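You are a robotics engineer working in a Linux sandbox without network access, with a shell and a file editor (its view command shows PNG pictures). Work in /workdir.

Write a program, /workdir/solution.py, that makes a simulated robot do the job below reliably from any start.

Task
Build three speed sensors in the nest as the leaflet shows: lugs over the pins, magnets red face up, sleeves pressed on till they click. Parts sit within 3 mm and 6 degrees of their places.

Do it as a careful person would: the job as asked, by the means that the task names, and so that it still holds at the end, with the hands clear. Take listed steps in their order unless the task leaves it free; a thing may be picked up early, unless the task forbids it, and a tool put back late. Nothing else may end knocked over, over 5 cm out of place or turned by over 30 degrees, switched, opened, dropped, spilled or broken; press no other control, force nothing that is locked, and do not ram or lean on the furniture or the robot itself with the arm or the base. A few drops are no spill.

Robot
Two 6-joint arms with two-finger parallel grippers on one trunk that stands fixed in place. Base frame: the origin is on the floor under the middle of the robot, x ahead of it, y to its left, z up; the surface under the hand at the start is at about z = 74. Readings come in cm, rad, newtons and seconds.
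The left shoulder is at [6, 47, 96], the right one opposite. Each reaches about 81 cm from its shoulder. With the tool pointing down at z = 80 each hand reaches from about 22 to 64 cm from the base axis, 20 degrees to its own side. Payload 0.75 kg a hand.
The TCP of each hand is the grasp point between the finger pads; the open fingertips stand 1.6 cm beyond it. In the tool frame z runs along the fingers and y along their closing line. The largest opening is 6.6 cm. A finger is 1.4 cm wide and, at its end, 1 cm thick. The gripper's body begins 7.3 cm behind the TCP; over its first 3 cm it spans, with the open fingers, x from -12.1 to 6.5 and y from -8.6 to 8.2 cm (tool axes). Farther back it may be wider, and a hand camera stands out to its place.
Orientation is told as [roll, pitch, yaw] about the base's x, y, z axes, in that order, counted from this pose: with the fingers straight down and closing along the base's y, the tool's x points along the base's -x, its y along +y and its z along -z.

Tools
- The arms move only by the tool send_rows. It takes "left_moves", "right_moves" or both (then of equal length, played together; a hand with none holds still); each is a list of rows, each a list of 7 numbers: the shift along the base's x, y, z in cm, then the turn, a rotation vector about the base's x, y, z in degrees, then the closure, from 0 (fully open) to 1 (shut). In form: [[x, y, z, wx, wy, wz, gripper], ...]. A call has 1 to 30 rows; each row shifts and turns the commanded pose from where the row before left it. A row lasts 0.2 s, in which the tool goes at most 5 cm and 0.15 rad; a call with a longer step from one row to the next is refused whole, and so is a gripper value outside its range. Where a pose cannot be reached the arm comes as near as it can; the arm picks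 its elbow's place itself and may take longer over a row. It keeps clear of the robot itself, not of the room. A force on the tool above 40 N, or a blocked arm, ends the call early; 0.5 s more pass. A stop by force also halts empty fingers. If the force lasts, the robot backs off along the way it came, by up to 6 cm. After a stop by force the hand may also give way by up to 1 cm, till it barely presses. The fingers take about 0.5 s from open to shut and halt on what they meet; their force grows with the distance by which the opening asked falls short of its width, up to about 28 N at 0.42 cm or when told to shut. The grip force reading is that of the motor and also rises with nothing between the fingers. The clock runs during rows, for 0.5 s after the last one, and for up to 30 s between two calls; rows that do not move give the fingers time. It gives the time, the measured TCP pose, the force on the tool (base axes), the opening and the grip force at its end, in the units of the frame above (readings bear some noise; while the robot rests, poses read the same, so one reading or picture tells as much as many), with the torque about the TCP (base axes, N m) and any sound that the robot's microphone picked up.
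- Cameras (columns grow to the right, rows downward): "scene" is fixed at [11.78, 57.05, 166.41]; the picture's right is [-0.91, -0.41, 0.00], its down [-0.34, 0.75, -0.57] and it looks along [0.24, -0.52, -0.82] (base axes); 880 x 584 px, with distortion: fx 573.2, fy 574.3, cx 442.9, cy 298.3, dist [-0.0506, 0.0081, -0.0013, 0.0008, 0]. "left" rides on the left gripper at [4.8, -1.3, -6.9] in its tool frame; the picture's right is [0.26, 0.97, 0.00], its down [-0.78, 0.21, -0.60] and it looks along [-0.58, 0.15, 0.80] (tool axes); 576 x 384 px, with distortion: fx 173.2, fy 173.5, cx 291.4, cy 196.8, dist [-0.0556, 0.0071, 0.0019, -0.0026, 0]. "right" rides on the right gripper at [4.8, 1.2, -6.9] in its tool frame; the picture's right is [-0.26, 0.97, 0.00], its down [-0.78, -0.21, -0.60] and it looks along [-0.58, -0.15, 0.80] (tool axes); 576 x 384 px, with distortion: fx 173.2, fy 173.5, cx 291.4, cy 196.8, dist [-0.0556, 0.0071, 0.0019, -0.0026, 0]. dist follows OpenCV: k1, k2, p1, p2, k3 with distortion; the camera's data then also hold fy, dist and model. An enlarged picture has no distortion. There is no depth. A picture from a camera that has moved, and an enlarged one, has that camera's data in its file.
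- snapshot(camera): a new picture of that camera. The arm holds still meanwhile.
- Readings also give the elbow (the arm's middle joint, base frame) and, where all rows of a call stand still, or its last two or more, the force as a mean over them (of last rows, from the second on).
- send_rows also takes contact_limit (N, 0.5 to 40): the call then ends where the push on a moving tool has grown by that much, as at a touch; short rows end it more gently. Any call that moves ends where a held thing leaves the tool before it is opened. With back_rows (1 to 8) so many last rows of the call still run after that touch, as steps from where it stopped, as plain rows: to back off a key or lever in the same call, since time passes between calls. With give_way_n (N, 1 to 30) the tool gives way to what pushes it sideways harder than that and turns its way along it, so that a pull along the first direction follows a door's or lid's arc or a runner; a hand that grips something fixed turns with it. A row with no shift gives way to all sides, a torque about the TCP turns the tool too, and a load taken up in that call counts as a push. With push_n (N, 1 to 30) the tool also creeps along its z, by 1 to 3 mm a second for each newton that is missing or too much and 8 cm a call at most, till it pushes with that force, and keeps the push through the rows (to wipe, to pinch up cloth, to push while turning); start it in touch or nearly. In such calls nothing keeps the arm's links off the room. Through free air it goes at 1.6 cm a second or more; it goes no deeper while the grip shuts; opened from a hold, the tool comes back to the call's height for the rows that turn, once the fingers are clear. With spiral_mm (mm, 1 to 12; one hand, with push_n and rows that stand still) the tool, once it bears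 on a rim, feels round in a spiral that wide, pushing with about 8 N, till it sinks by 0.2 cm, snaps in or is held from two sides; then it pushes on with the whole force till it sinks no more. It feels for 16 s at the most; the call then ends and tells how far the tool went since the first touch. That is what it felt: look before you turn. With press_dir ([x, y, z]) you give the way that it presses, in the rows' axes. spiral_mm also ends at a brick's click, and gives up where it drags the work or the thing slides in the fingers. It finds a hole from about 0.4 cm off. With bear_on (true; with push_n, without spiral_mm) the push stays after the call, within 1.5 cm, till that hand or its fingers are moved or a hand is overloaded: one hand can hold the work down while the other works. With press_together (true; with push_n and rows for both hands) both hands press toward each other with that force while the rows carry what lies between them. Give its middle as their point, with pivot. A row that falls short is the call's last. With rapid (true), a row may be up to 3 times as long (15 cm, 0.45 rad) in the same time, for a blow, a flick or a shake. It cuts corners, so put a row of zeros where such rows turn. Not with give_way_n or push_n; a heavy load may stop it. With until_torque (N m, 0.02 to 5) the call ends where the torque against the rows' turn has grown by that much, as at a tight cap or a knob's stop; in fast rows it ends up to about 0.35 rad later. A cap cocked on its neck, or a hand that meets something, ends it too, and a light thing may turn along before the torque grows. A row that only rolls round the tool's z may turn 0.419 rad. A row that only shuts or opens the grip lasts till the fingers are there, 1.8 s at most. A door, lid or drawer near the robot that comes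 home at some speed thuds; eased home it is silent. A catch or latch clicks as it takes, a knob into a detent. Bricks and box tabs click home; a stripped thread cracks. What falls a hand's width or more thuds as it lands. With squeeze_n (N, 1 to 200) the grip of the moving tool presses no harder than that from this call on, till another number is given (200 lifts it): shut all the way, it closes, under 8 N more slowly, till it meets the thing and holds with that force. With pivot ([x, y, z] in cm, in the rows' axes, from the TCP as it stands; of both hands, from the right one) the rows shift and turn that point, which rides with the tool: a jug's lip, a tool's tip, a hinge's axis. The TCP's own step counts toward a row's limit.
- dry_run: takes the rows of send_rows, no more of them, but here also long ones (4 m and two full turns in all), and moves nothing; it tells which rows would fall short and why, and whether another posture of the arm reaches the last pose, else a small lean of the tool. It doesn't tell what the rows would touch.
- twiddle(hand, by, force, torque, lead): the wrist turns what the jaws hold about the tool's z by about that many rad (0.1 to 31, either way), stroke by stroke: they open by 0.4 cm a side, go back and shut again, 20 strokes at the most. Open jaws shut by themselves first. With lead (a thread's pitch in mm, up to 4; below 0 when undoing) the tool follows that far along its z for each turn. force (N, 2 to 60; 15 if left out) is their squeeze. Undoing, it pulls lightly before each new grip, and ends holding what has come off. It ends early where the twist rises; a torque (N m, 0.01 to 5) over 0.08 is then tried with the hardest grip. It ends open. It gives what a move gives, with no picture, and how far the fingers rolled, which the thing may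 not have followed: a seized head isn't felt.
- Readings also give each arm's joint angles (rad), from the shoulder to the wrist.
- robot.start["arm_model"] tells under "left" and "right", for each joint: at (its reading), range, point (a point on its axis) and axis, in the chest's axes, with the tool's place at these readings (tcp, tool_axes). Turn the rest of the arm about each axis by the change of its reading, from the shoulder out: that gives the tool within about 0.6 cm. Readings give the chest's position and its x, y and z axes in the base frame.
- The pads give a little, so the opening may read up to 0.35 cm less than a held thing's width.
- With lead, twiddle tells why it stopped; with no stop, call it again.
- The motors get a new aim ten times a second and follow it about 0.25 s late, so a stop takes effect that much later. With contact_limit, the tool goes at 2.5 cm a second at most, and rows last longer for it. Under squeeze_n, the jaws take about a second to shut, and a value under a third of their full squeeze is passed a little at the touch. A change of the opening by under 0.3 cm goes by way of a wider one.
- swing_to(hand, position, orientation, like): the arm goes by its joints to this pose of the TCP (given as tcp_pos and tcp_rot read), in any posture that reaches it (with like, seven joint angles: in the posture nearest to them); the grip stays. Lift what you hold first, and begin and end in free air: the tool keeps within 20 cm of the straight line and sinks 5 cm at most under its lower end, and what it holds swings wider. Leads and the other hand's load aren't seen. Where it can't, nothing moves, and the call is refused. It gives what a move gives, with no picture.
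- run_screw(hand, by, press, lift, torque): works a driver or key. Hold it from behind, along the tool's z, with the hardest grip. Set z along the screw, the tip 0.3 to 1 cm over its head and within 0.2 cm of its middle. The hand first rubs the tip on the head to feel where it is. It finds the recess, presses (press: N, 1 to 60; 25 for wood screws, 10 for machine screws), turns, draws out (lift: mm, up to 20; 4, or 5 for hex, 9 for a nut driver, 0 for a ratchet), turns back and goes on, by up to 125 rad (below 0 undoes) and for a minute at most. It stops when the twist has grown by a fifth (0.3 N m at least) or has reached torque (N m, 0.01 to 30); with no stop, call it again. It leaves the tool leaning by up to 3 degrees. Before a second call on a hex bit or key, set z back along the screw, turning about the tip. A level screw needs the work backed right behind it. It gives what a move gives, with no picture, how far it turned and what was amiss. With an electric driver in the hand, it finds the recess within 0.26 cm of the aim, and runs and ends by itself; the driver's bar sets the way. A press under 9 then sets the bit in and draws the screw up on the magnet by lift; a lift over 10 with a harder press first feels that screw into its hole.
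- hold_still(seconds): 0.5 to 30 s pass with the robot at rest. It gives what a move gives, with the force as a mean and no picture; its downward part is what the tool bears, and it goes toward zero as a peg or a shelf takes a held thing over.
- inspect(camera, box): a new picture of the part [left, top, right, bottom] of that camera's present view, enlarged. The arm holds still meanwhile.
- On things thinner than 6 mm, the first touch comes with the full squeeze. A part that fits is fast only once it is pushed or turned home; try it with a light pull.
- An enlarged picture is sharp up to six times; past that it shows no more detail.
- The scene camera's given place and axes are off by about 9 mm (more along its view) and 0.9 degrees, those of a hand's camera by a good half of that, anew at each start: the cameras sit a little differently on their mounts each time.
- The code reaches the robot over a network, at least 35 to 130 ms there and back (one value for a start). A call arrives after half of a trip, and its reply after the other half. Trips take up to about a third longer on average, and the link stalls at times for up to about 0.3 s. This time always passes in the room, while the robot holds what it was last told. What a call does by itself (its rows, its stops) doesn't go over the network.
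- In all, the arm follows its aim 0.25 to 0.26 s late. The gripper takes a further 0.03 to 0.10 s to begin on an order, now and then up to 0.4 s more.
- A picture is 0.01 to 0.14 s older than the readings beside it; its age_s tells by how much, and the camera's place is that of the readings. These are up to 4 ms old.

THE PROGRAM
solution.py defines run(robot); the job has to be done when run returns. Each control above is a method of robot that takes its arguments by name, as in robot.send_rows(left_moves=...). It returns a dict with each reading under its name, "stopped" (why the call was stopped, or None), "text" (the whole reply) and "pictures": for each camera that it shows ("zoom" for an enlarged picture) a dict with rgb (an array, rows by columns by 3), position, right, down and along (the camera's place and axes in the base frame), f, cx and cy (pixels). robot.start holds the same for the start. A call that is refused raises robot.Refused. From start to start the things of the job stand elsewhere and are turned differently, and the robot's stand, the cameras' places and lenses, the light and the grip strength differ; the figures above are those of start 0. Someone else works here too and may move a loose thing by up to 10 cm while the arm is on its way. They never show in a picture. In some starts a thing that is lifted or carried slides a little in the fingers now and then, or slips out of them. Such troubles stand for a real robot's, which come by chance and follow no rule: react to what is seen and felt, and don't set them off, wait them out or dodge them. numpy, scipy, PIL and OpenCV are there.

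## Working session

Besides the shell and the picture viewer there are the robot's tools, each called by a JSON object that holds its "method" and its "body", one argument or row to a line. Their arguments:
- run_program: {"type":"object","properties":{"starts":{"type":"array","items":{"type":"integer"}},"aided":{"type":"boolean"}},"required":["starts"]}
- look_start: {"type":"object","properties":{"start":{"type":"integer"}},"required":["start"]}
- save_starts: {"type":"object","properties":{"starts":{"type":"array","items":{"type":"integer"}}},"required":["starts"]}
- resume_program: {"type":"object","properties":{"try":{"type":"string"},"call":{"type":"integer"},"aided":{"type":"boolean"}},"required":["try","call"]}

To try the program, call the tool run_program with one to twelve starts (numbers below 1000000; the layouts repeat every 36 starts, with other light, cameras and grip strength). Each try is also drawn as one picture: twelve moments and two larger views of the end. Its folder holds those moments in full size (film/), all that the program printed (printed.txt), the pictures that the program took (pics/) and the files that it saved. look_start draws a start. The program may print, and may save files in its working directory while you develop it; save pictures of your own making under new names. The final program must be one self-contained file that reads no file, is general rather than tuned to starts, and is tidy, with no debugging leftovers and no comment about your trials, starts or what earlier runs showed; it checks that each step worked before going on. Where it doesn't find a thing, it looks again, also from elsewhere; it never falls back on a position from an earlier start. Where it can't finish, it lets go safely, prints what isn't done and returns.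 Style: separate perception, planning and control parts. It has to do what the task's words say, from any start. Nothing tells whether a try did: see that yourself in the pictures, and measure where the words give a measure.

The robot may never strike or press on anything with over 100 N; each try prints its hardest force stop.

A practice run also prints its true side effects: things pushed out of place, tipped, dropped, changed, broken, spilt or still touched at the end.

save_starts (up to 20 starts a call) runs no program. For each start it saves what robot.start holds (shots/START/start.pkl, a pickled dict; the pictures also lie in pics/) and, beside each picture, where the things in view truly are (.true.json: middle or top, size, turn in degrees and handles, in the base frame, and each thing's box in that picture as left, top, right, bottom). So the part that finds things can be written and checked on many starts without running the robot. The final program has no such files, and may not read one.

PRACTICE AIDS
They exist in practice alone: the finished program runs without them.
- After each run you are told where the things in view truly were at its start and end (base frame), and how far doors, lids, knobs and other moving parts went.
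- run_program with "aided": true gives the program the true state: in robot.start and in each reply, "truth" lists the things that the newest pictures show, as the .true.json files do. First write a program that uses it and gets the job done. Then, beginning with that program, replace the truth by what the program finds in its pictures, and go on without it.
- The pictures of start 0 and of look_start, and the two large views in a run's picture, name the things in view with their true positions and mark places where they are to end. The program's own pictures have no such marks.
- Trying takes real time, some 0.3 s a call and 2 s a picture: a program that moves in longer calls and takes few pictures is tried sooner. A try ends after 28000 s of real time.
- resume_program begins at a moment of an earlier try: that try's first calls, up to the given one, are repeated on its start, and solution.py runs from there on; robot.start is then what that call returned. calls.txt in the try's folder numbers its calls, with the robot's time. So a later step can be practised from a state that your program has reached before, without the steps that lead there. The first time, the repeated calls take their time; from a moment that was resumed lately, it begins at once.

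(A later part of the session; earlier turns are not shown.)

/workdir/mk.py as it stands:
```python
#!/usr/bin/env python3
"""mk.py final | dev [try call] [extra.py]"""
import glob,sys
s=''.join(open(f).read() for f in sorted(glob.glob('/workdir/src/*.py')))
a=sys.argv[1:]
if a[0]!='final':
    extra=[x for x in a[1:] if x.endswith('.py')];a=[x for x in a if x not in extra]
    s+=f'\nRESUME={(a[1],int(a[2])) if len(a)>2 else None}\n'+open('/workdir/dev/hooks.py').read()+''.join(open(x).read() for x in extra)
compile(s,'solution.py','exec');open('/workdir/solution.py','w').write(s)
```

```bash
cd /workdir && wc -l src/*.py dev/hooks.py mk.py && cat src/i_job.py
```

```text
  109 src/a_geom.py
   89 src/b_kin.py
  114 src/c_solid.py
  172 src/d_models.py
  240 src/e_vision.py
  245 src/f_perception.py
  266 src/g_planning.py
  190 src/h_control.py
  455 src/i_job.py
   90 dev/hooks.py
    9 mk.py
 1979 total


# ======================================================================================
# THE JOB
# ======================================================================================

class GiveUp(Exception):
    """The job cannot go on."""


class Bench:
    """What is known of the things on the table."""

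    def __init__(self):
        self.nest, self.leaflet, self.boards, self.loose = None, None, [], []
        self.built = [[] for _ in POCKETS]
        self.bare = None

    def station(self, index):
        return self.nest.T @ pose(None, POCKETS[index] * EY)

    def stacks(self, without=None):
        return [Thing(kind.solid, seats(kind, self.station(index))[0], kind)
                for index, kinds in enumerate(self.built) if index != without for kind in kinds]

    def plates(self):
        return [thing for thing in (self.nest, *self.boards) if thing]

    def solids(self, without=None):
        things = [self.leaflet, *self.loose, *self.stacks(without)]
        return [thing for thing in things if thing and thing is not without]

    def terrain(self, without=None):
        """The terrain, leaving out one loose part or the stack of one station."""
        return Terrain(self.plates() + self.solids(without))

    def waiting(self, kind):
        """The stations that lack a kind of part."""
        return [index for index, kinds in enumerate(self.built) if kind not in kinds]

    def parts(self, kind):
        return [thing for thing in self.loose if thing.kind is kind]

    def lacking(self):
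        return [kind for kind in KINDS if len(self.parts(kind)) < len(self.waiting(kind))]

    def add(self, part):
        self.loose = [thing for thing in self.loose if norm(thing.middle - part.middle) > 1.2] + [part]

    def spots(self, terrain):
        """Free places on the table between the arms, each with a cost for lack of room."""
        x, y = grid(np.arange(22, 58, 1.0), np.arange(-36, 36.5, 1.0))
        places = np.c_[x, y, np.full(len(x), TABLE)]
        free = cv2.distanceTransform((terrain.layers[0] < TABLE + 0.1).astype(np.uint8), cv2.DIST_L2, 5)
        inland = cv2.distanceTransform(self.table, cv2.DIST_L2, 5)[Mosaic.cells(places)] * Mosaic.CELL
        room = np.minimum(free[terrain.cells(places)] * terrain.CELL, inland)
        merit, spots = np.minimum(room, 5) - 0.03 * np.abs(y) - 0.02 * x - 99 * (room < 2.6), []
        while len(spots) < 12 and merit.max() > -9:
            best = merit.argmax()
            spots.append((places[best], 0.5 * max(4.5 - room[best], 0)))
            merit[np.linalg.norm(places - places[best], axis=1) < 6] = -99
        return spots

    def recheck(self, view, without):
        """Brings the neighbours of what a view is aimed at into line with that view."""
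        for thing in self.plates() + self.loose:
            if thing is not without and thing.solid.distance(apply(inv(thing.T), view.target)) < 5:
                fit = track([view], thing, 0.6, (0.4, 0.4, 0.02, 0.002, 0.002, 0.02))
                if fit.merit > 0.4 and fit.count > 25:
                    thing.T = fit.T


class Scout:
    """Moves the hands about in free air, and finds things with their cameras."""

    def __init__(self, robot):
        self.arms = [Arm(robot, side) for side in SHOULDERS]
        self.bench, self.active = Bench(), None

    def park(self, arm):
        home = pose(tool_axes(0.0), [31, arm.shoulder[1], 102])
        arm.travel(route(arm, self.bench.terrain(), home))
        self.active = None

    def bring(self, arm, tool, load=None, terrain=None):
        """Takes a hand to a pose above the parts, the other hand being out of the way."""
        if self.active not in (None, arm):
            self.park(self.active)
        self.active = arm
        arm.travel(route(arm, terrain or self.bench.terrain(), tool, load))

    def look(self, point, distance, slant, half, others=(), terrain=None):
        """A view of a point, by whichever hand is better placed; None if neither can see it."""
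        terrain, options = terrain or self.bench.terrain(), []
        for arm in self.arms:
            tool, cost = best_viewpoint(arm, terrain, point, distance, slant, others)
            options.append((cost + 0.03 * norm(point - arm.shoulder) + 0.5 * (arm is not self.active), arm, tool))
        _, arm, tool = min(options, key=lambda option: option[0])
        if tool is None:
            return None
        self.bring(arm, tool, terrain=terrain)
        arm.open(FULL_OPENING)
        return arm.view(point, half)

    def check_cameras(self):
        for arm in self.arms:
            self.park(arm)
        for arm in self.arms:
            for attempt in range(6):
                if attempt:
                    arm.glide(shifted(arm.tool, [2, -0.04 * arm.shoulder[1], -2]))
                arm.open(FULL_OPENING - 0.8 * (attempt % 3))
                picture = arm.enlarge(FINGERTIP - 0.5 * UP, 4.1)
                mount = fit_mount(picture, arm.width, arm.stated_mount)
                if mount is not None:
                    arm.mount, arm.gains = mount, white_balance(picture["rgb"])
                    break
            else:
                raise GiveUp(f"the {arm.side} camera does not make out its own fingers")
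            arm.open(FULL_OPENING)

    def find_nest(self):
        views = []
        for x, y in [(44, 0), (44, -10), (44, 10), (52, 0), (36, 0), (44, -20), (44, 20)] * 2:
            point = np.array([x, y, NEST_TOP])
            views.append(self.look(point, 32, 0.3, 15, views[-3:]))
            T = views[-1] and fit_nest(views[-1], pose(None, point), 11)
            if T is not None:
                self.bench.nest = Thing(NEST, levelled(T, NEST_TOP))
                return
        raise GiveUp("the nest is nowhere to be seen")

    def calibrate(self):
        """Learns both arms' errors from many views of the nest."""
        sightings, nest = {side: [] for side in SHOULDERS}, self.bench.nest
        for arm in sorted(self.arms, key=lambda arm: arm is not self.active):
            seen, tried = sightings[arm.side], [arm.q]
            while len(seen) < 12 and len(tried) <= 30:
                terrain, point = self.bench.terrain(), apply(nest.T, [-0.8, 0, 0])
                self.bring(arm, novel_viewpoint(arm, terrain, point, tried), terrain=terrain)
                view = arm.view(point, 11)
                tried.append(view.q)
                T = fit_nest(view, nest.T, 6 if len(seen) < 6 else 2.5)
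                if T is not None:
                    seen.append((view.q, arm.mount @ inv(view.T) @ T))
                    if len(seen) in (1, 3, 6, 12) or len(tried) > 20:
                        nest.T, calibrations = fit_calibrations(sightings)
                        for each in self.arms:
                            each.calibration = calibrations.get(each.side, each.calibration)
            if len(seen) < 6:
                raise GiveUp(f"the {arm.side} camera does not make out the nest")

    def overview(self, points, slant):
        terrain = self.bench.terrain()
        views = (self.look(np.array([x, y, TABLE]), 30, slant, 13, terrain=terrain) for x, y in points)
        return [view for view in views if view]

    def survey(self, shift=0.0, slant=0.0):
        """Looks over the whole table for the fixtures and the parts."""
        bench, side = self.bench, self.active.shoulder[1] / 47 if self.active else 1
        rows = [(x, side * y + shift) for k, y in enumerate((46, 28, 10, -8, -26, -44))
                for x in (31, 47, 63)[::(-1) ** k]]
        views, spent = self.overview(rows, slant), []
        for y in (0, 18, -18, 9, -9, None):
            T = fit_leaflet([view for view in views if view.target[0] > 55 and abs(view.target[1]) < 36])
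            if T is not None:
                bench.leaflet = Thing(LEAFLET, T)
            if bench.leaflet or y is None:
                break
            views += self.overview([(66, y)], 0.7)
        for _ in range(8):
            mosaic = Mosaic(views)
            bench.table = mosaic.table()
            share, place = mosaic.peak(mosaic.mean(mosaic.unseen() * self.region(), 2), spent, 8)
            if share < 0.5:
                break
            spent.append(place)
            views += self.overview([place[:2]], slant)
        found = mosaic.boards([thing for thing in (bench.nest, bench.leaflet) if thing])
        bench.boards = found + [old for old in bench.boards if all(old.solid is not new.solid for new in found)]
        self.examine(mosaic, 40)

    def region(self):
        """The cells of the table that either hand can reach."""
        places = Mosaic.place(np.stack(np.indices(Mosaic.SHAPE), -1))
        reach = np.min([np.linalg.norm((places - shoulder)[..., :2], axis=-1) for shoulder in SHOULDERS.values()], 0)
        region = self.bench.table * (reach < 72) * (places[..., 0] < 74)
        if self.bench.leaflet:
            local = apply(inv(self.bench.leaflet.T), places)
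            region *= (local[..., 0] < 0) | (np.abs(local[..., 1]) > 22)
        return region.astype(np.float32)

    def examine(self, mosaic, tries):
        """Takes a close look at whatever a mosaic hints at, till no part is lacking."""
        bench, region, spent = self.bench, self.region(), []
        while bench.lacking() and len(spent) < tries:
            hints = mosaic.hints(bench.plates(), bench.solids(), region)
            strength, place = mosaic.peak(hints, spent, 2.2)
            if strength < 0.2:
                break
            if self.active:
                near = np.linalg.norm(mosaic.place(np.stack(np.indices(mosaic.SHAPE), -1)) - self.active.tool[:3, 3], axis=-1)
                _, place = mosaic.peak((hints > min(0.7 * strength, 0.9)) * (hints == cv2.dilate(hints, disc(5))) * (300 - near), spent, 2.2) \
                    if strength > 0.9 else (0, place)
            spent.append(place)
            self.identify(place)

    def identify(self, place):
        bench, views, terrain = self.bench, [], self.bench.terrain()
        floors = Terrain(bench.plates()).floors(place)
        point, kinds = np.r_[place[:2], floors[0] + 1], [kind for kind in KINDS if bench.waiting(kind)]
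        for count in (2, 3):
            while len(views) < count:
                views.append(self.look(point, 19, 0.45, 4.6, views, terrain))
                if views[-1] is None:
                    return
            fit, kind = identify(views, point, floors, kinds)
            if fit.merit > 0.55 or fit.merit < 0.25:
                break
            point = apply(fit.T, kind.solid.middle)
        if fit.merit > 0.4:
            bench.add(Thing(kind.solid, righted(kind, fit.T), kind))

    def search(self, kind, last_seen):
        """Looks for lacking parts, first where one was last seen and then everywhere."""
        enough = lambda: kind not in self.bench.lacking()
        if last_seen is not None:
            x, y = last_seen[:2]
            self.examine(Mosaic(self.overview([(x - 4, y - 6), (x + 4, y + 6)], 0.2)), 6)
        for shift, slant in ((-6, 0.35), (3, 0.6)):
            if not enough():
                self.survey(shift, slant)


class Job:
    """Builds the sensors, one kind of part after the other."""

    def __init__(self, robot):
        self.scout = Scout(robot)
        self.arms, self.bench = self.scout.arms, self.scout.bench
        self.last_seen = None

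    def prepare(self):
        self.scout.check_cameras()
        self.scout.find_nest()
        self.scout.calibrate()
        self.scout.survey()

    def build(self):
        for kind in KINDS:
            for _ in range(20):
                if not self.bench.waiting(kind):
                    break
                self.advance(kind)
            else:
                raise GiveUp(f"a {kind.name} will not go into its place")

    def advance(self, kind):
        if kind in self.bench.lacking():
            self.scout.search(kind, self.last_seen)
        if not self.bench.parts(kind):
            raise GiveUp(f"a {kind.name} is nowhere to be seen")
        try:
            self.move(*self.choose(kind))
        except Setback as setback:
            print(f"{kind.name}: {setback}")
            self.withdraw()

    def withdraw(self):
        arm = self.scout.active
        if arm:
            arm.glide(hover_over(arm.tool, arm.width))

    def choose(self, kind):
        """The next part, its station and its journey."""
        bench = self.bench
        parts, stations = bench.parts(kind), bench.waiting(kind)
        journeys = {index: Journey(self.arms, bench.terrain(index), kind, bench.station(index)) for index in stations}
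        costs = {}
        for part in parts:
            terrain = bench.terrain(part)
            for index in stations:
                costs[part, index] = min(journeys[index].best_grasp(terrain, terrain.settled(part)).cost, 12)
        count = min(len(parts), len(stations))
        pairings = [list(zip(some, places)) for some in itertools.combinations(parts, count)
                    for places in itertools.permutations(stations, count)]
        part, index = min(min(pairings, key=lambda pairs: sum(map(costs.get, pairs))), key=costs.get)
        if costs[part, index] < 7:
            return part, index, journeys[index]
        return part, index, self.detour(part, index)

    def detour(self, part, index):
        bench = self.bench
        terrain = Terrain(bench.plates() + [thing for thing in bench.solids(index) if thing is not part])
        return Journey(self.arms, terrain, part.kind, bench.station(index), rests(part, bench.spots(terrain)))

    def move(self, part, index, journey):
        """Takes a part one step on: into its seat, or to a rest from which that can be reached."""
        arm, held = self.pick(part, journey)
        try:
            opening = arm.grip + GRIP_ROOM
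            stop = journey.best_stop(arm, held, opening) or self.detour(part, index).best_stop(arm, held, opening)
            T, is_seat = stop or (part.T, False)
            if is_seat:
                self.insert(arm, part.kind, held, T, index)
            else:
                self.put_down(arm, part.kind, held, T)
        except Lost:
            self.last_seen = arm.tool[:3, 3]
            raise

    def confirm(self, part, views):
        fit = track(views, part, 1.0, (0.5, 0.5, 0.15, 0.03, 0.03, 0.2))
        if fit.merit < 0.33:
            self.bench.loose.remove(part)
            raise Setback("it is not where it was seen")
        part.T = righted(part.kind, fit.T)

    def pick(self, part, journey):
        """Grips and lifts a part; gives the arm and the part's pose in the tool's frame."""
        bench, self.last_seen = self.bench, part.middle
        terrain = bench.terrain(part)
        grasp = journey.best_grasp(terrain, terrain.settled(part))
        if not np.isfinite(grasp.cost):
            bench.loose.remove(part)
            raise Setback("no grip on it leads to its place")
        arm, opening = grasp.arm, grasp.diameter + GRIP_ROOM
        self.scout.bring(arm, peek(arm, terrain, hover_over(part.T @ grasp.tool, FULL_OPENING), part.middle))
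        views = [arm.view(part.middle, 4.5)]
        self.confirm(part, views)
        bench.recheck(views[0], part)
        terrain = bench.terrain(part)
        grasp = journey.best_grasp(terrain, terrain.settled(part), grasp)
        if not np.isfinite(grasp.cost):
            raise Setback("there is no room for the fingers")
        arm.open(grasp.diameter + GRIP_ROOM)
        self.scout.bring(arm, hover_over(part.T @ grasp.tool, arm.width))
        arm.glide(shifted(part.T @ grasp.tool, 2.4 * UP))
        self.confirm(part, views + [arm.view(part.middle, part.solid.radius + 0.8)])
        tool = part.T @ grasp.tool
        arm.line_up(tool, 1.2, 0.1)
        arm.lower(tool)
        arm.close()
        bench.loose.remove(part)
        if not -0.5 < arm.width - grasp.diameter < 0.45:
            arm.open(max(arm.width + 0.6, grasp.diameter + GRIP_ROOM))
            raise Setback("the fingers did not close on it")
        arm.grip, held = arm.width, inv(arm.tool) @ part.T
        arm.glide(hover_over(arm.tool, arm.width, self.load(part.kind, held)))
        return arm, self.in_hand(arm, part.kind, held)

    @staticmethod
    def load(kind, held):
        return apply(held, kind.solid.creases[::5, :3])

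    def in_hand(self, arm, kind, held):
        """Where a part sits in the tool's frame, as the hand's camera sees it."""
        view = arm.view(apply(arm.tool @ held, kind.solid.middle), kind.solid.radius + 0.4)
        fit = fit_held(view, kind, view.T @ inv(arm.mount), held)
        return arm.mount @ inv(view.T) @ fit.T if fit.merit > 0.3 else held

    def let_go(self, arm):
        arm.bear(np.zeros(3))
        arm.open(arm.width + GRIP_ROOM)
        arm.glide(hover_over(arm.tool, arm.width))

    def put_down(self, arm, kind, held, T):
        self.scout.bring(arm, hover_over(T @ inv(held), arm.width, self.load(kind, held)), self.load(kind, held))
        held = self.in_hand(arm, kind, held)
        tool = T @ inv(held)
        arm.glide(shifted(tool, 1.0 * UP))
        arm.lower(shifted(tool, -0.4 * UP), 0.7)
        part = Thing(kind.solid, arm.tool @ held, kind)
        self.let_go(arm)
        self.bench.add(part)

    def find_station(self, arm, index, load=None):
        """The pose of a station's pocket or, once that is in, of its head."""
        bench = self.bench
        station, stack = bench.station(index), bench.built[index]
        point = apply(station, [-0.8, 0, 1.2 if stack else 0])
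        arm.glide(peek(arm, bench.terrain(), arm.tool, point, load))
        view = arm.view(point, 3.6 if stack else 5.0)
        if not stack:
            fit = track([view], bench.nest, 0.8, (0.5, 0.5, 0.15, 0.004, 0.004, 0.02))
            station = fit.T @ pose(None, POCKETS[index] * EY)
        else:
            solid = functools.reduce(lambda both, kind: both.behind(kind.solid, kind.seat), stack[1:], HEAD.solid)
            fit = track([view], Thing(solid, station), 0.8, (0.5, 0.5, 0.15, 0.004, 0.004, 0.05))
            station = fit.T
        if fit.merit < 0.3:
            raise Setback("its station is not as it should be")
        return station

    def insert(self, arm, kind, held, seat, index):
        """Lowers a held part into its seat and lets go."""
        bench = self.bench
        on_station = inv(bench.station(index)) @ seat
        hover = hover_over(seat @ inv(held), arm.width, self.load(kind, held))
        self.scout.bring(arm, shifted(hover, 0.6 * UP), self.load(kind, held))
        for attempt in range(4):
            station = self.find_station(arm, index, self.load(kind, held))
            held = self.in_hand(arm, kind, held)
            tool = station @ on_station @ inv(held)
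            mouth = kind.mouth - kind.seat
            arm.glide(hover_over(tool, arm.width, self.load(kind, held)))
            arm.glide(shifted(tool, (mouth + 0.9) * UP))
            arm.line_up(tool, mouth + 0.25, 0.04)
            left = arm.lower(shifted(tool, -0.15 * UP), mouth + 0.1) - 0.15
            if left < (0.8 if kind is SLEEVE else 0.3):
                break
            arm.bear(np.zeros(3))
            arm.glide(hover_over(arm.tool, arm.width, self.load(kind, held)))
        else:
            raise GiveUp("it does not go in")
        self.let_go(arm)
        bench.built[index].append(kind)
        if kind is SLEEVE:
            self.press(index)

    def press(self, index):
        bench = self.bench
        terrain, top = bench.terrain(index), apply(bench.station(index), (SLEEVE.seat + 3.56) * UP)
        turn, lean = grid(np.arange(24) * 15 * DEG, np.arange(0, 41, 5) * DEG)
        R = tool_axes(turn, lean)
        tools = pose(R, top - (R @ (FINGERTIP + 0.5 * np.minimum(lean / 0.1, 1)[:, None] * EX)[..., None])[..., 0])
        costs = np.array([work_costs(arm, terrain, tools, 0.0) + 2 * lean for arm in self.arms])
        side, best = np.unravel_index(costs.argmin(), costs.shape)
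        arm, on_station = self.arms[side], inv(bench.station(index)) @ tools[best]
        self.scout.bring(arm, shifted(tools[best], 3 * UP))
        arm.close()
        tool = self.find_station(arm, index) @ on_station
        arm.glide(shifted(tool, 1.8 * UP))
        arm.line_up(tool, 1.0, 0.1)
        arm.lower(shifted(tool, -0.2 * UP), 1.0)
        for force in (5, 10, 15, 20, 25, 30, 35):
            arm.bear(-force * UP)
            if "click" in arm.reply["text"]:
                break
        arm.bear(np.zeros(3))
        arm.glide(shifted(arm.tool, 3 * UP))

    def finish(self):
        if self.scout.active:
            self.scout.park(self.scout.active)


def run(robot):
    job = Job(robot)
    try:
        job.prepare()
        job.build()
    except GiveUp as reason:
        print("Not finished:", reason)
    job.finish()
```

```bash
cd /workdir && cat src/h_control.py && cat dev/hooks.py && cat mk.py
```

```text
# ======================================================================================
# CONTROL: one arm with its gripper and its camera
# ======================================================================================

class Setback(Exception):
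    """A step went wrong in a way that calls for a new look and a new try."""


class Lost(Setback):
    """The part has left the fingers."""


class Arm:
    """An arm, steered by its joints. Each joint sags below its aim and follows it only beyond a
    dead band, so the aim is kept that far ahead; what error is left is learnt from move to move."""
    DEAD_BAND = np.array([3.3, 22, 8, 3, 4.5, 4]) / 1000
    SAG = np.array([0, 16, 3, 8.7, 4.5, 10]) / 1000
    STIFFNESS = np.array([43, 265, 227, 10, 37, 10.4]) * 100      # N cm per rad
    SQUEEZE, STEP = 20, 0.45

    def __init__(self, robot, side):
        self.robot, self.side, self.shoulder = robot, side, SHOULDERS[side]
        self.calibration = Calibration(self.shoulder)
        self.opening, self.grip, self.clicked = FULL_OPENING, None, False
        self.note(robot.start)
        self.bias = np.zeros(6)
        self.aim = self.slack_aim(self.q)
        self.lens = {key: value for key, value in robot.start["pictures"][side].items() if key != "rgb"}
        self.frame = np.array(robot.start["pictures"][side]["rgb"].shape[1::-1])
        self.mount = self.stated_mount = inv(forward(self.shoulder, self.q)) @ self.stated_pose(self.lens)
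        self.gains = np.ones(3, np.float32)

    def note(self, reply):
        axes = Rotation.from_euler("xyz", reply[self.side + "_tcp_rot"]).as_matrix() @ DOWN
        self.q = inverse(self.shoulder, pose(axes, reply[self.side + "_tcp_pos"]))
        self.width, self.reply = reply[self.side + "_width"], reply

    @property
    def tool(self):
        return self.calibration.tool(self.q)

    # ---- camera

    @staticmethod
    def stated_pose(picture):
        u, _, v = np.linalg.svd(np.array([picture[axis] for axis in ("right", "down", "along")]).T)
        return pose(u @ v, picture["position"])

    def enlarge(self, point, half):
        """An enlarged picture that shows `half` cm above and below a point in the tool's frame."""
        local = apply(inv(self.mount), point)
        slopes = local[:2] / max(local[2], 1)
        centre = slopes * (1 + self.lens["dist"][0] * min(slopes @ slopes, 3)) * self.lens["f"]
        size = np.clip(half / norm(local) * self.lens["f"] / self.frame[1], 1 / 12, 0.49) * self.frame
        centre = np.clip(centre + [self.lens["cx"], self.lens["cy"]], size, self.frame - size)
        box = [float(edge) for edge in (*(centre - size), *(centre + size))]
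        picture = self.robot.inspect(camera=self.side, box=box)["pictures"]["zoom"]
        self.q = inverse(self.shoulder, self.stated_pose(picture) @ inv(self.stated_mount))
        return dict(picture, rgb=picture["rgb"] * self.gains)

    def view(self, point, half):
        picture = self.enlarge(apply(inv(self.tool), point), half)
        view = View(picture, self.tool @ self.mount, finger_hulls(self.width, self.mount), point)
        view.q = self.q
        return view

    # ---- motion

    def play(self, aims):
        """Sends joint aims as rows. Raises a Setback if they are cut short."""
        for first in range(0, len(aims), 30):
            batch = np.vstack([self.aim, aims[first:first + 30]])
            poses = forward(self.shoulder, batch)
            rows = [[*step[:3], *step[3:] / DEG, 1 - self.opening / FULL_OPENING]
                    for step in difference(poses[1:], poses[:-1])]
            self.note(self.robot.send_rows(**{self.side + "_moves": np.array(rows).tolist()}, squeeze_n=self.SQUEEZE))
            stopped = self.reply["stopped"] or ("out of reach" in self.reply["text"] and "out of reach")
            self.aim = self.slack_aim(self.q) if stopped else batch[-1]
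            self.clicked |= "click" in self.reply["text"]
            if self.grip is not None and self.width < 0.2 * self.grip:
                self.grip = None
                raise Lost("it has slipped out of the fingers")
            if stopped:
                raise Setback(f"the {self.side} arm was stopped: {stopped}")

    def slack_aim(self, q):
        """The aim at which the motors just hold the arm at q."""
        return q - self.SAG * joint_loads(self.shoulder, q) - self.bias

    def follow(self, path, pace):
        """Moves through free air along a dense path of joint readings, at most `pace` cm a row."""
        poses = forward(self.shoulder, path)
        steps = difference(poses[1:], poses[:-1])
        lengths = np.maximum(np.linalg.norm(steps[:, :3], axis=1), 36 * np.linalg.norm(steps[:, 3:], axis=1))
        along = np.r_[0, np.cumsum(lengths + 1e-9)]
        speeds = np.ones(int(along[-1] / pace) + 3)
        speeds[[0, -1]], speeds[-2] = 0.35, 0.7
        start, aims, lead = self.q, [], self.aim - self.slack_aim(self.q)
        for mark in np.cumsum(speeds) / speeds.sum() * along[-1]:
            q = np.array([np.interp(mark, along, column) for column in path.T])
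            lead = np.clip(lead + 8 * (q - start), -self.DEAD_BAND, self.DEAD_BAND)
            aims, start = aims + [self.slack_aim(q) + lead], q
        self.play(self.eased(aims + aims[-1:]))
        self.bias = self.bias + 0.6 * np.clip(self.q - path[-1], -0.04, 0.04)

    def eased(self, aims):
        """Aims, with more of them put in wherever a row would be too long."""
        rows = [self.aim]
        for aim in aims:
            step = difference(*forward(self.shoulder, np.array([aim, rows[-1]])))
            rows += list(np.linspace(rows[-1], aim, int(max(norm(step[:3]) / 4.2, norm(step[3:]) / 0.125)) + 2)[1:])
        return np.array(rows[1:])

    def travel(self, path):
        """Follows a planned route of true joint angles."""
        readings = path - self.calibration.errors(path - self.calibration.offsets)
        goal = self.calibration.joints(forward(self.shoulder, path[-1]))
        share = np.linspace(0, 1, len(path))[:, None]
        readings += (1 - share) * (self.q - readings[0]) + share * (goal - readings[-1])
        self.follow(readings, 3.0 if self.grip is None else 2.2)

    def glide(self, goal, pace=1.2):
        """Moves the tool in a straight line."""
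        start = self.tool
        way = difference(goal, start)
        poses = np.array([nudged(start, share * way) for share in np.linspace(0, 1, 12)[1:]])
        self.follow(np.vstack([self.q, self.calibration.joints(poses)]), pace)

    def offset(self, goal):
        """The fingertips' place, counted from where they are in a tool pose."""
        return apply(self.tool, FINGERTIP) - apply(goal, FINGERTIP)

    def sink(self, drop, miss):
        """One step down that also takes out some of a sideways miss. The joints that sinking keeps
        in motion follow closely; the waist is given a short kick instead, and then left slack."""
        tool, command, waist = self.tool, forward(self.shoulder, self.aim), self.q[0]
        outward, side = direction(waist), direction(waist + np.pi / 2)
        reach = (tool[:3, 3] - HAND * tool[:3, 2] - self.shoulder) @ outward
        goal = shifted(tool, -drop * UP - 0.45 * (miss @ outward) * outward)
        way = difference(*forward(self.shoulder, self.calibration.joints(np.array([goal, tool]))))
        need = -miss @ side if abs(miss @ side) > 0.03 else 0.0
        slack = (self.slack_aim(self.q) - self.aim)[0] * reach
        kick = np.sign(need) * self.DEAD_BAND[0] * reach + 1.6 * need
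        self.play(inverse(self.shoulder, np.array([shifted(nudged(command, 0.7 * way), (slack + kick) * side),
                                                   shifted(nudged(command, way), (slack + need) * side)])))
        if need:
            self.bias[0] += 0.4 * (self.q[0] - waist - need / reach)

    def lower(self, goal, steer):
        """Sinks to a tool pose, or till the hand bears on something; tells how far short it is.
        Unless it is to steer, the hand gives way sideways to what guides its load."""
        behind = 0.0
        while (offset := self.offset(goal))[2] > 0.1 and behind < 0.6:
            drop = max(offset[2] / np.ceil(offset[2] / self.STEP), min(behind, self.STEP))
            self.sink(drop, np.clip(offset, -0.3, 0.3) * [steer, steer, 0])
            behind = max(behind + drop - (offset - self.offset(goal))[2], 0)
        return offset[2]

    def line_up(self, goal, tolerance):
        """Comes down to a tool pose from straight above, anew if it ends beside it."""
        for _ in range(4):
            self.glide(shifted(goal, 4 * self.STEP * UP))
            if self.lower(goal, steer=True) > 0.3 or norm(self.offset(goal)[:2]) < tolerance:
                return

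    def bear(self, force, twist=0.0):
        """Lets the fingertips push down with a force (N), and work to and fro about the vertical."""
        heights = apply(self.calibration.tool(self.q + 1e-4 * np.eye(7, 6, -1)), FINGERTIP[None])[:, 0, 2]
        push = -force * (heights[1:] - heights[0]) / 1e-4 / self.STIFFNESS
        aim = self.slack_aim(self.q) + push + np.clip(push, -self.DEAD_BAND, self.DEAD_BAND)
        aims = list(np.linspace(self.aim, aim, int(np.abs(aim - self.aim).max() / 0.015) + 2)[1:])
        if twist:
            tool = self.tool
            turns = np.array([turned(tool, a * twist * UP, apply(tool, FINGERTIP)) for a in (1, 0, -1, 0) * 2])
            aims += list(aim + self.calibration.joints(turns) - self.calibration.joints(tool))
        self.play(self.eased(aims))

    # ---- gripper

    def open(self, opening):
        self.grip = None
        if abs(opening - self.opening) > 0.05:
            self.opening = min(opening, FULL_OPENING)
            self.play(np.array([self.aim] * 2))

    def close(self):
        self.opening = 0.0
        self.play(np.array([self.slack_aim(self.q)] * 3))


# ---------------- development hooks ----------------
import pickle,sys,time,traceback,os
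np.set_printoptions(precision=2,suppress=True,linewidth=200)
class Dev:
    calls=0;clock=0;pics=0;views=[];fits=[];steps=[];log=None;truth=None;job=None
def say(*a):
    print(f'[{Dev.calls} {Dev.clock:.0f}s]',*a,file=Dev.log,flush=True)
class Spy:
    def __init__(s,robot): s.r=robot;s.start=robot.start;s.Refused=robot.Refused
    def __getattr__(s,name):
        def call(**kw):
            r=getattr(s.r,name)(**kw);Dev.calls+=1;Dev.clock=r.get('clock',Dev.clock);Dev.pics+=len(r['pictures'])
            if r.get('truth'): Dev.truth=r['truth']
            if name!='inspect':
                Dev.steps.append((Dev.calls,kw,{k:v for k,v in r.items() if k not in('pictures','text','truth')}))
                extra=[l for l in r['text'].split('\n') if any(w in l.lower() for w in('sound','click','thud','hear','short'))]
                if r['stopped'] or extra: say('   !!',r['stopped'],extra)
            return r
        return call
def short(T,solid=None):
    p=T[:3,3] if solid is None else apply(T,solid.middle)
    return f'{p} tilt {angle(T[:3,2],UP)/DEG:.1f} yaw {heading(T[:3,0])/DEG:.0f}'
def hook(owner,name,after=None,before=None):
    f=owner[name] if isinstance(owner,dict) else getattr(owner,name)
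    def g(*a,**k):
        if before: before(*a,**k)
        r=f(*a,**k)
        if after: after(r,*a,**k)
        return r
    if isinstance(owner,dict): owner[name]=g
    else: setattr(owner,name,g)
def _view(v,arm,point,half):
    v.n=Dev.pics;Dev.views.append(dict(n=v.n,call=Dev.calls,side=arm.side,T=v.T,f=v.f,c=v.centre,fingers=v.fingers,target=point,gains=arm.gains,mount=arm.mount,width=arm.width,by=sys._getframe(2).f_code.co_name))
def _name(solid): return next((k.name for k in KINDS if k.solid.creases is solid.creases),'nest' if solid is NEST else 'other')
def _fit(tag,views,solid,fit,T0=None):
    Dev.fits.append(dict(tag=tag,views=[v.n for v in views],solid=_name(solid),bodies=solid.bodies,T=fit.T,T0=T0,edges=fit.edges,colour=fit.colour,count=fit.count,call=Dev.calls))
    d='' if T0 is None else f'moved {apply(fit.T,solid.middle)-apply(T0,solid.middle)} {difference(fit.T,T0)[3:]/DEG}'
    say(f'  #{len(Dev.fits)-1} {tag} {_name(solid)} e{fit.edges:.2f} c{fit.colour:.2f} n{fit.count}',short(fit.T,solid) if T0 is None else d)
G=globals()
hook(Arm,'view',_view)
hook(G,'identify',lambda r,views,place,*a:_fit('identify',views,r[1].solid,r[0]) if r[1] else say('  identify nothing',place))
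hook(G,'track',lambda r,views,thing,*a:_fit(sys._getframe(2).f_code.co_name,views,thing.solid,r,thing.T))
hook(G,'fit_held',lambda r,view,kind,tool,held:_fit('held',[view],kind.solid,r,tool@held))
hook(G,'fit_mount',lambda r,p,o,m:say('mount',None if r is None else difference(r,m)*[1,1,1,57,57,57]))
hook(G,'fit_nest',lambda r,v,g,rad:r is None and say('nest missed',v.n))
hook(G,'fit_leaflet',lambda r,v:say('leaflet',None if r is None else short(r)))
hook(Mosaic,'boards',lambda r,*a:say('boards',[short(b.T) for b in r]))
hook(Scout,'calibrate',lambda r,s:say('nest',short(s.bench.nest.T),[(a.calibration.offsets*1e3).round() for a in s.arms]))
hook(Journey,'best_stop',lambda r,j,arm,held,o:say('  stop',r and (short(r[0]),r[1])))
hook(Arm,'line_up',lambda r,a,g,h,t:say(f'  lined up: miss {a.miss(g):.3f} above {a.above(g)-h:.2f}'))
hook(Arm,'lower',lambda r,a,g,*k:say(f'  lowered: left {r:.2f} off {(apply(a.tool,FINGERTIP)-apply(g,FINGERTIP))[:2]} turn {difference(a.tool,g)[3:]/DEG} F {a.reply[a.side+"_wrist_force"]}'))
hook(Arm,'close',lambda r,a:say('  closed',a.width,a.reply[a.side+'_finger_force']))
hook(Arm,'bear',lambda r,a,F:norm(F)>0 and say('  bear',F,apply(a.tool,FINGERTIP),a.reply[a.side+'_wrist_force']))
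def _grasp(r,j,terrain,T,near=None):
    if sys._getframe(2).f_code.co_name=='pick':
        W=T@r.tool;say(f'  grasp {r.arm.side} cost {r.cost:.1f} d {r.diameter} lean {np.arcsin(-W[2,0])/DEG:.0f} az {heading(W[:3,1])/DEG-90:.0f} q {inverse(r.arm.shoulder,W)}')
hook(Journey,'best_grasp',_grasp)
hook(Job,'move',None,lambda j,part,index,jo:say('MOVE',part.kind.name,short(part.T,part.solid),'to',index,'stops',len(jo.stops)))
def _state(job,kind):
    robots=[a.robot for a in job.arms]
    for a in job.arms: a.robot=None
    pickle.dump(dict(arms=[{k:(v.__dict__ if k=='calibration' else v) for k,v in a.__dict__.items()} for a in job.arms],active=job.scout.active and job.scout.active.side,
        nest=job.bench.nest.T,leaflet=job.bench.leaflet and job.bench.leaflet.T,boards=[(BOARDS.index(b.solid),b.T) for b in job.bench.boards],loose=[(KINDS.index(t.kind),t.T) for t in job.bench.loose],
        built=[[KINDS.index(k) for k in b] for b in job.bench.built],table=job.bench.table,last=job.last_seen),open(f'state{Dev.calls}.pkl','wb'))
    for a,r in zip(job.arms,robots): a.robot=r
    say('STATE',kind.name)
hook(Job,'advance',None,_state)
def restore(job,path):
    S=pickle.load(open(path,'rb'));b=job.bench
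    for a,d in zip(job.arms,S['arms']):
        a.calibration.__dict__.update(d['calibration']);a.__dict__.update({k:v for k,v in d.items() if k not in('robot','calibration')})
        if a.side==S['active']: job.scout.active=a
    b.nest=Thing(NEST,S['nest']);b.leaflet=None if S['leaflet'] is None else Thing(LEAFLET,S['leaflet']);b.boards=[Thing(BOARDS[i],T) for i,T in S['boards']]
    b.loose=[Thing(KINDS[i].solid,T,KINDS[i]) for i,T in S['loose']];b.built=[[KINDS[i] for i in k] for k in S['built']];b.table=S['table'];job.last_seen=S['last']
_print=print
def print(*a,**k):
    _print(*a,**k)
    if 'file' not in k: say('>>',*a)
_run=run
def run(robot):
    Dev.log=open('log.txt','w');t0=time.process_time()
    if RESUME:
        Dev.calls=RESUME[1];Job.prepare=lambda j:restore(j,f'/workdir/runs/{RESUME[0]}/state{RESUME[1]}.pkl')
        if 'left' not in robot.start['pictures']:
            st=pickle.load(open('/workdir/shots/0/start.pkl','rb'));robot.start.update({k:v for k,v in st.items() if k not in robot.start or k=='pictures'})
    try: _run(Spy(robot))
    except Exception: say(traceback.format_exc());_print(traceback.format_exc()[-600:])
    say('END cpu',round(time.process_time()-t0));pickle.dump((Dev.views,Dev.fits,Dev.steps),open('log.pkl','wb'))
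#!/usr/bin/env python3
"""mk.py final | dev [try call] [extra.py]"""
import glob,sys
s=''.join(open(f).read() for f in sorted(glob.glob('/workdir/src/*.py')))
a=sys.argv[1:]
if a[0]!='final':
    extra=[x for x in a[1:] if x.endswith('.py')];a=[x for x in a if x not in extra]
    s+=f'\nRESUME={(a[1],int(a[2])) if len(a)>2 else None}\n'+open('/workdir/dev/hooks.py').read()+''.join(open(x).read() for x in extra)
compile(s,'solution.py','exec');open('/workdir/solution.py','w').write(s)
```

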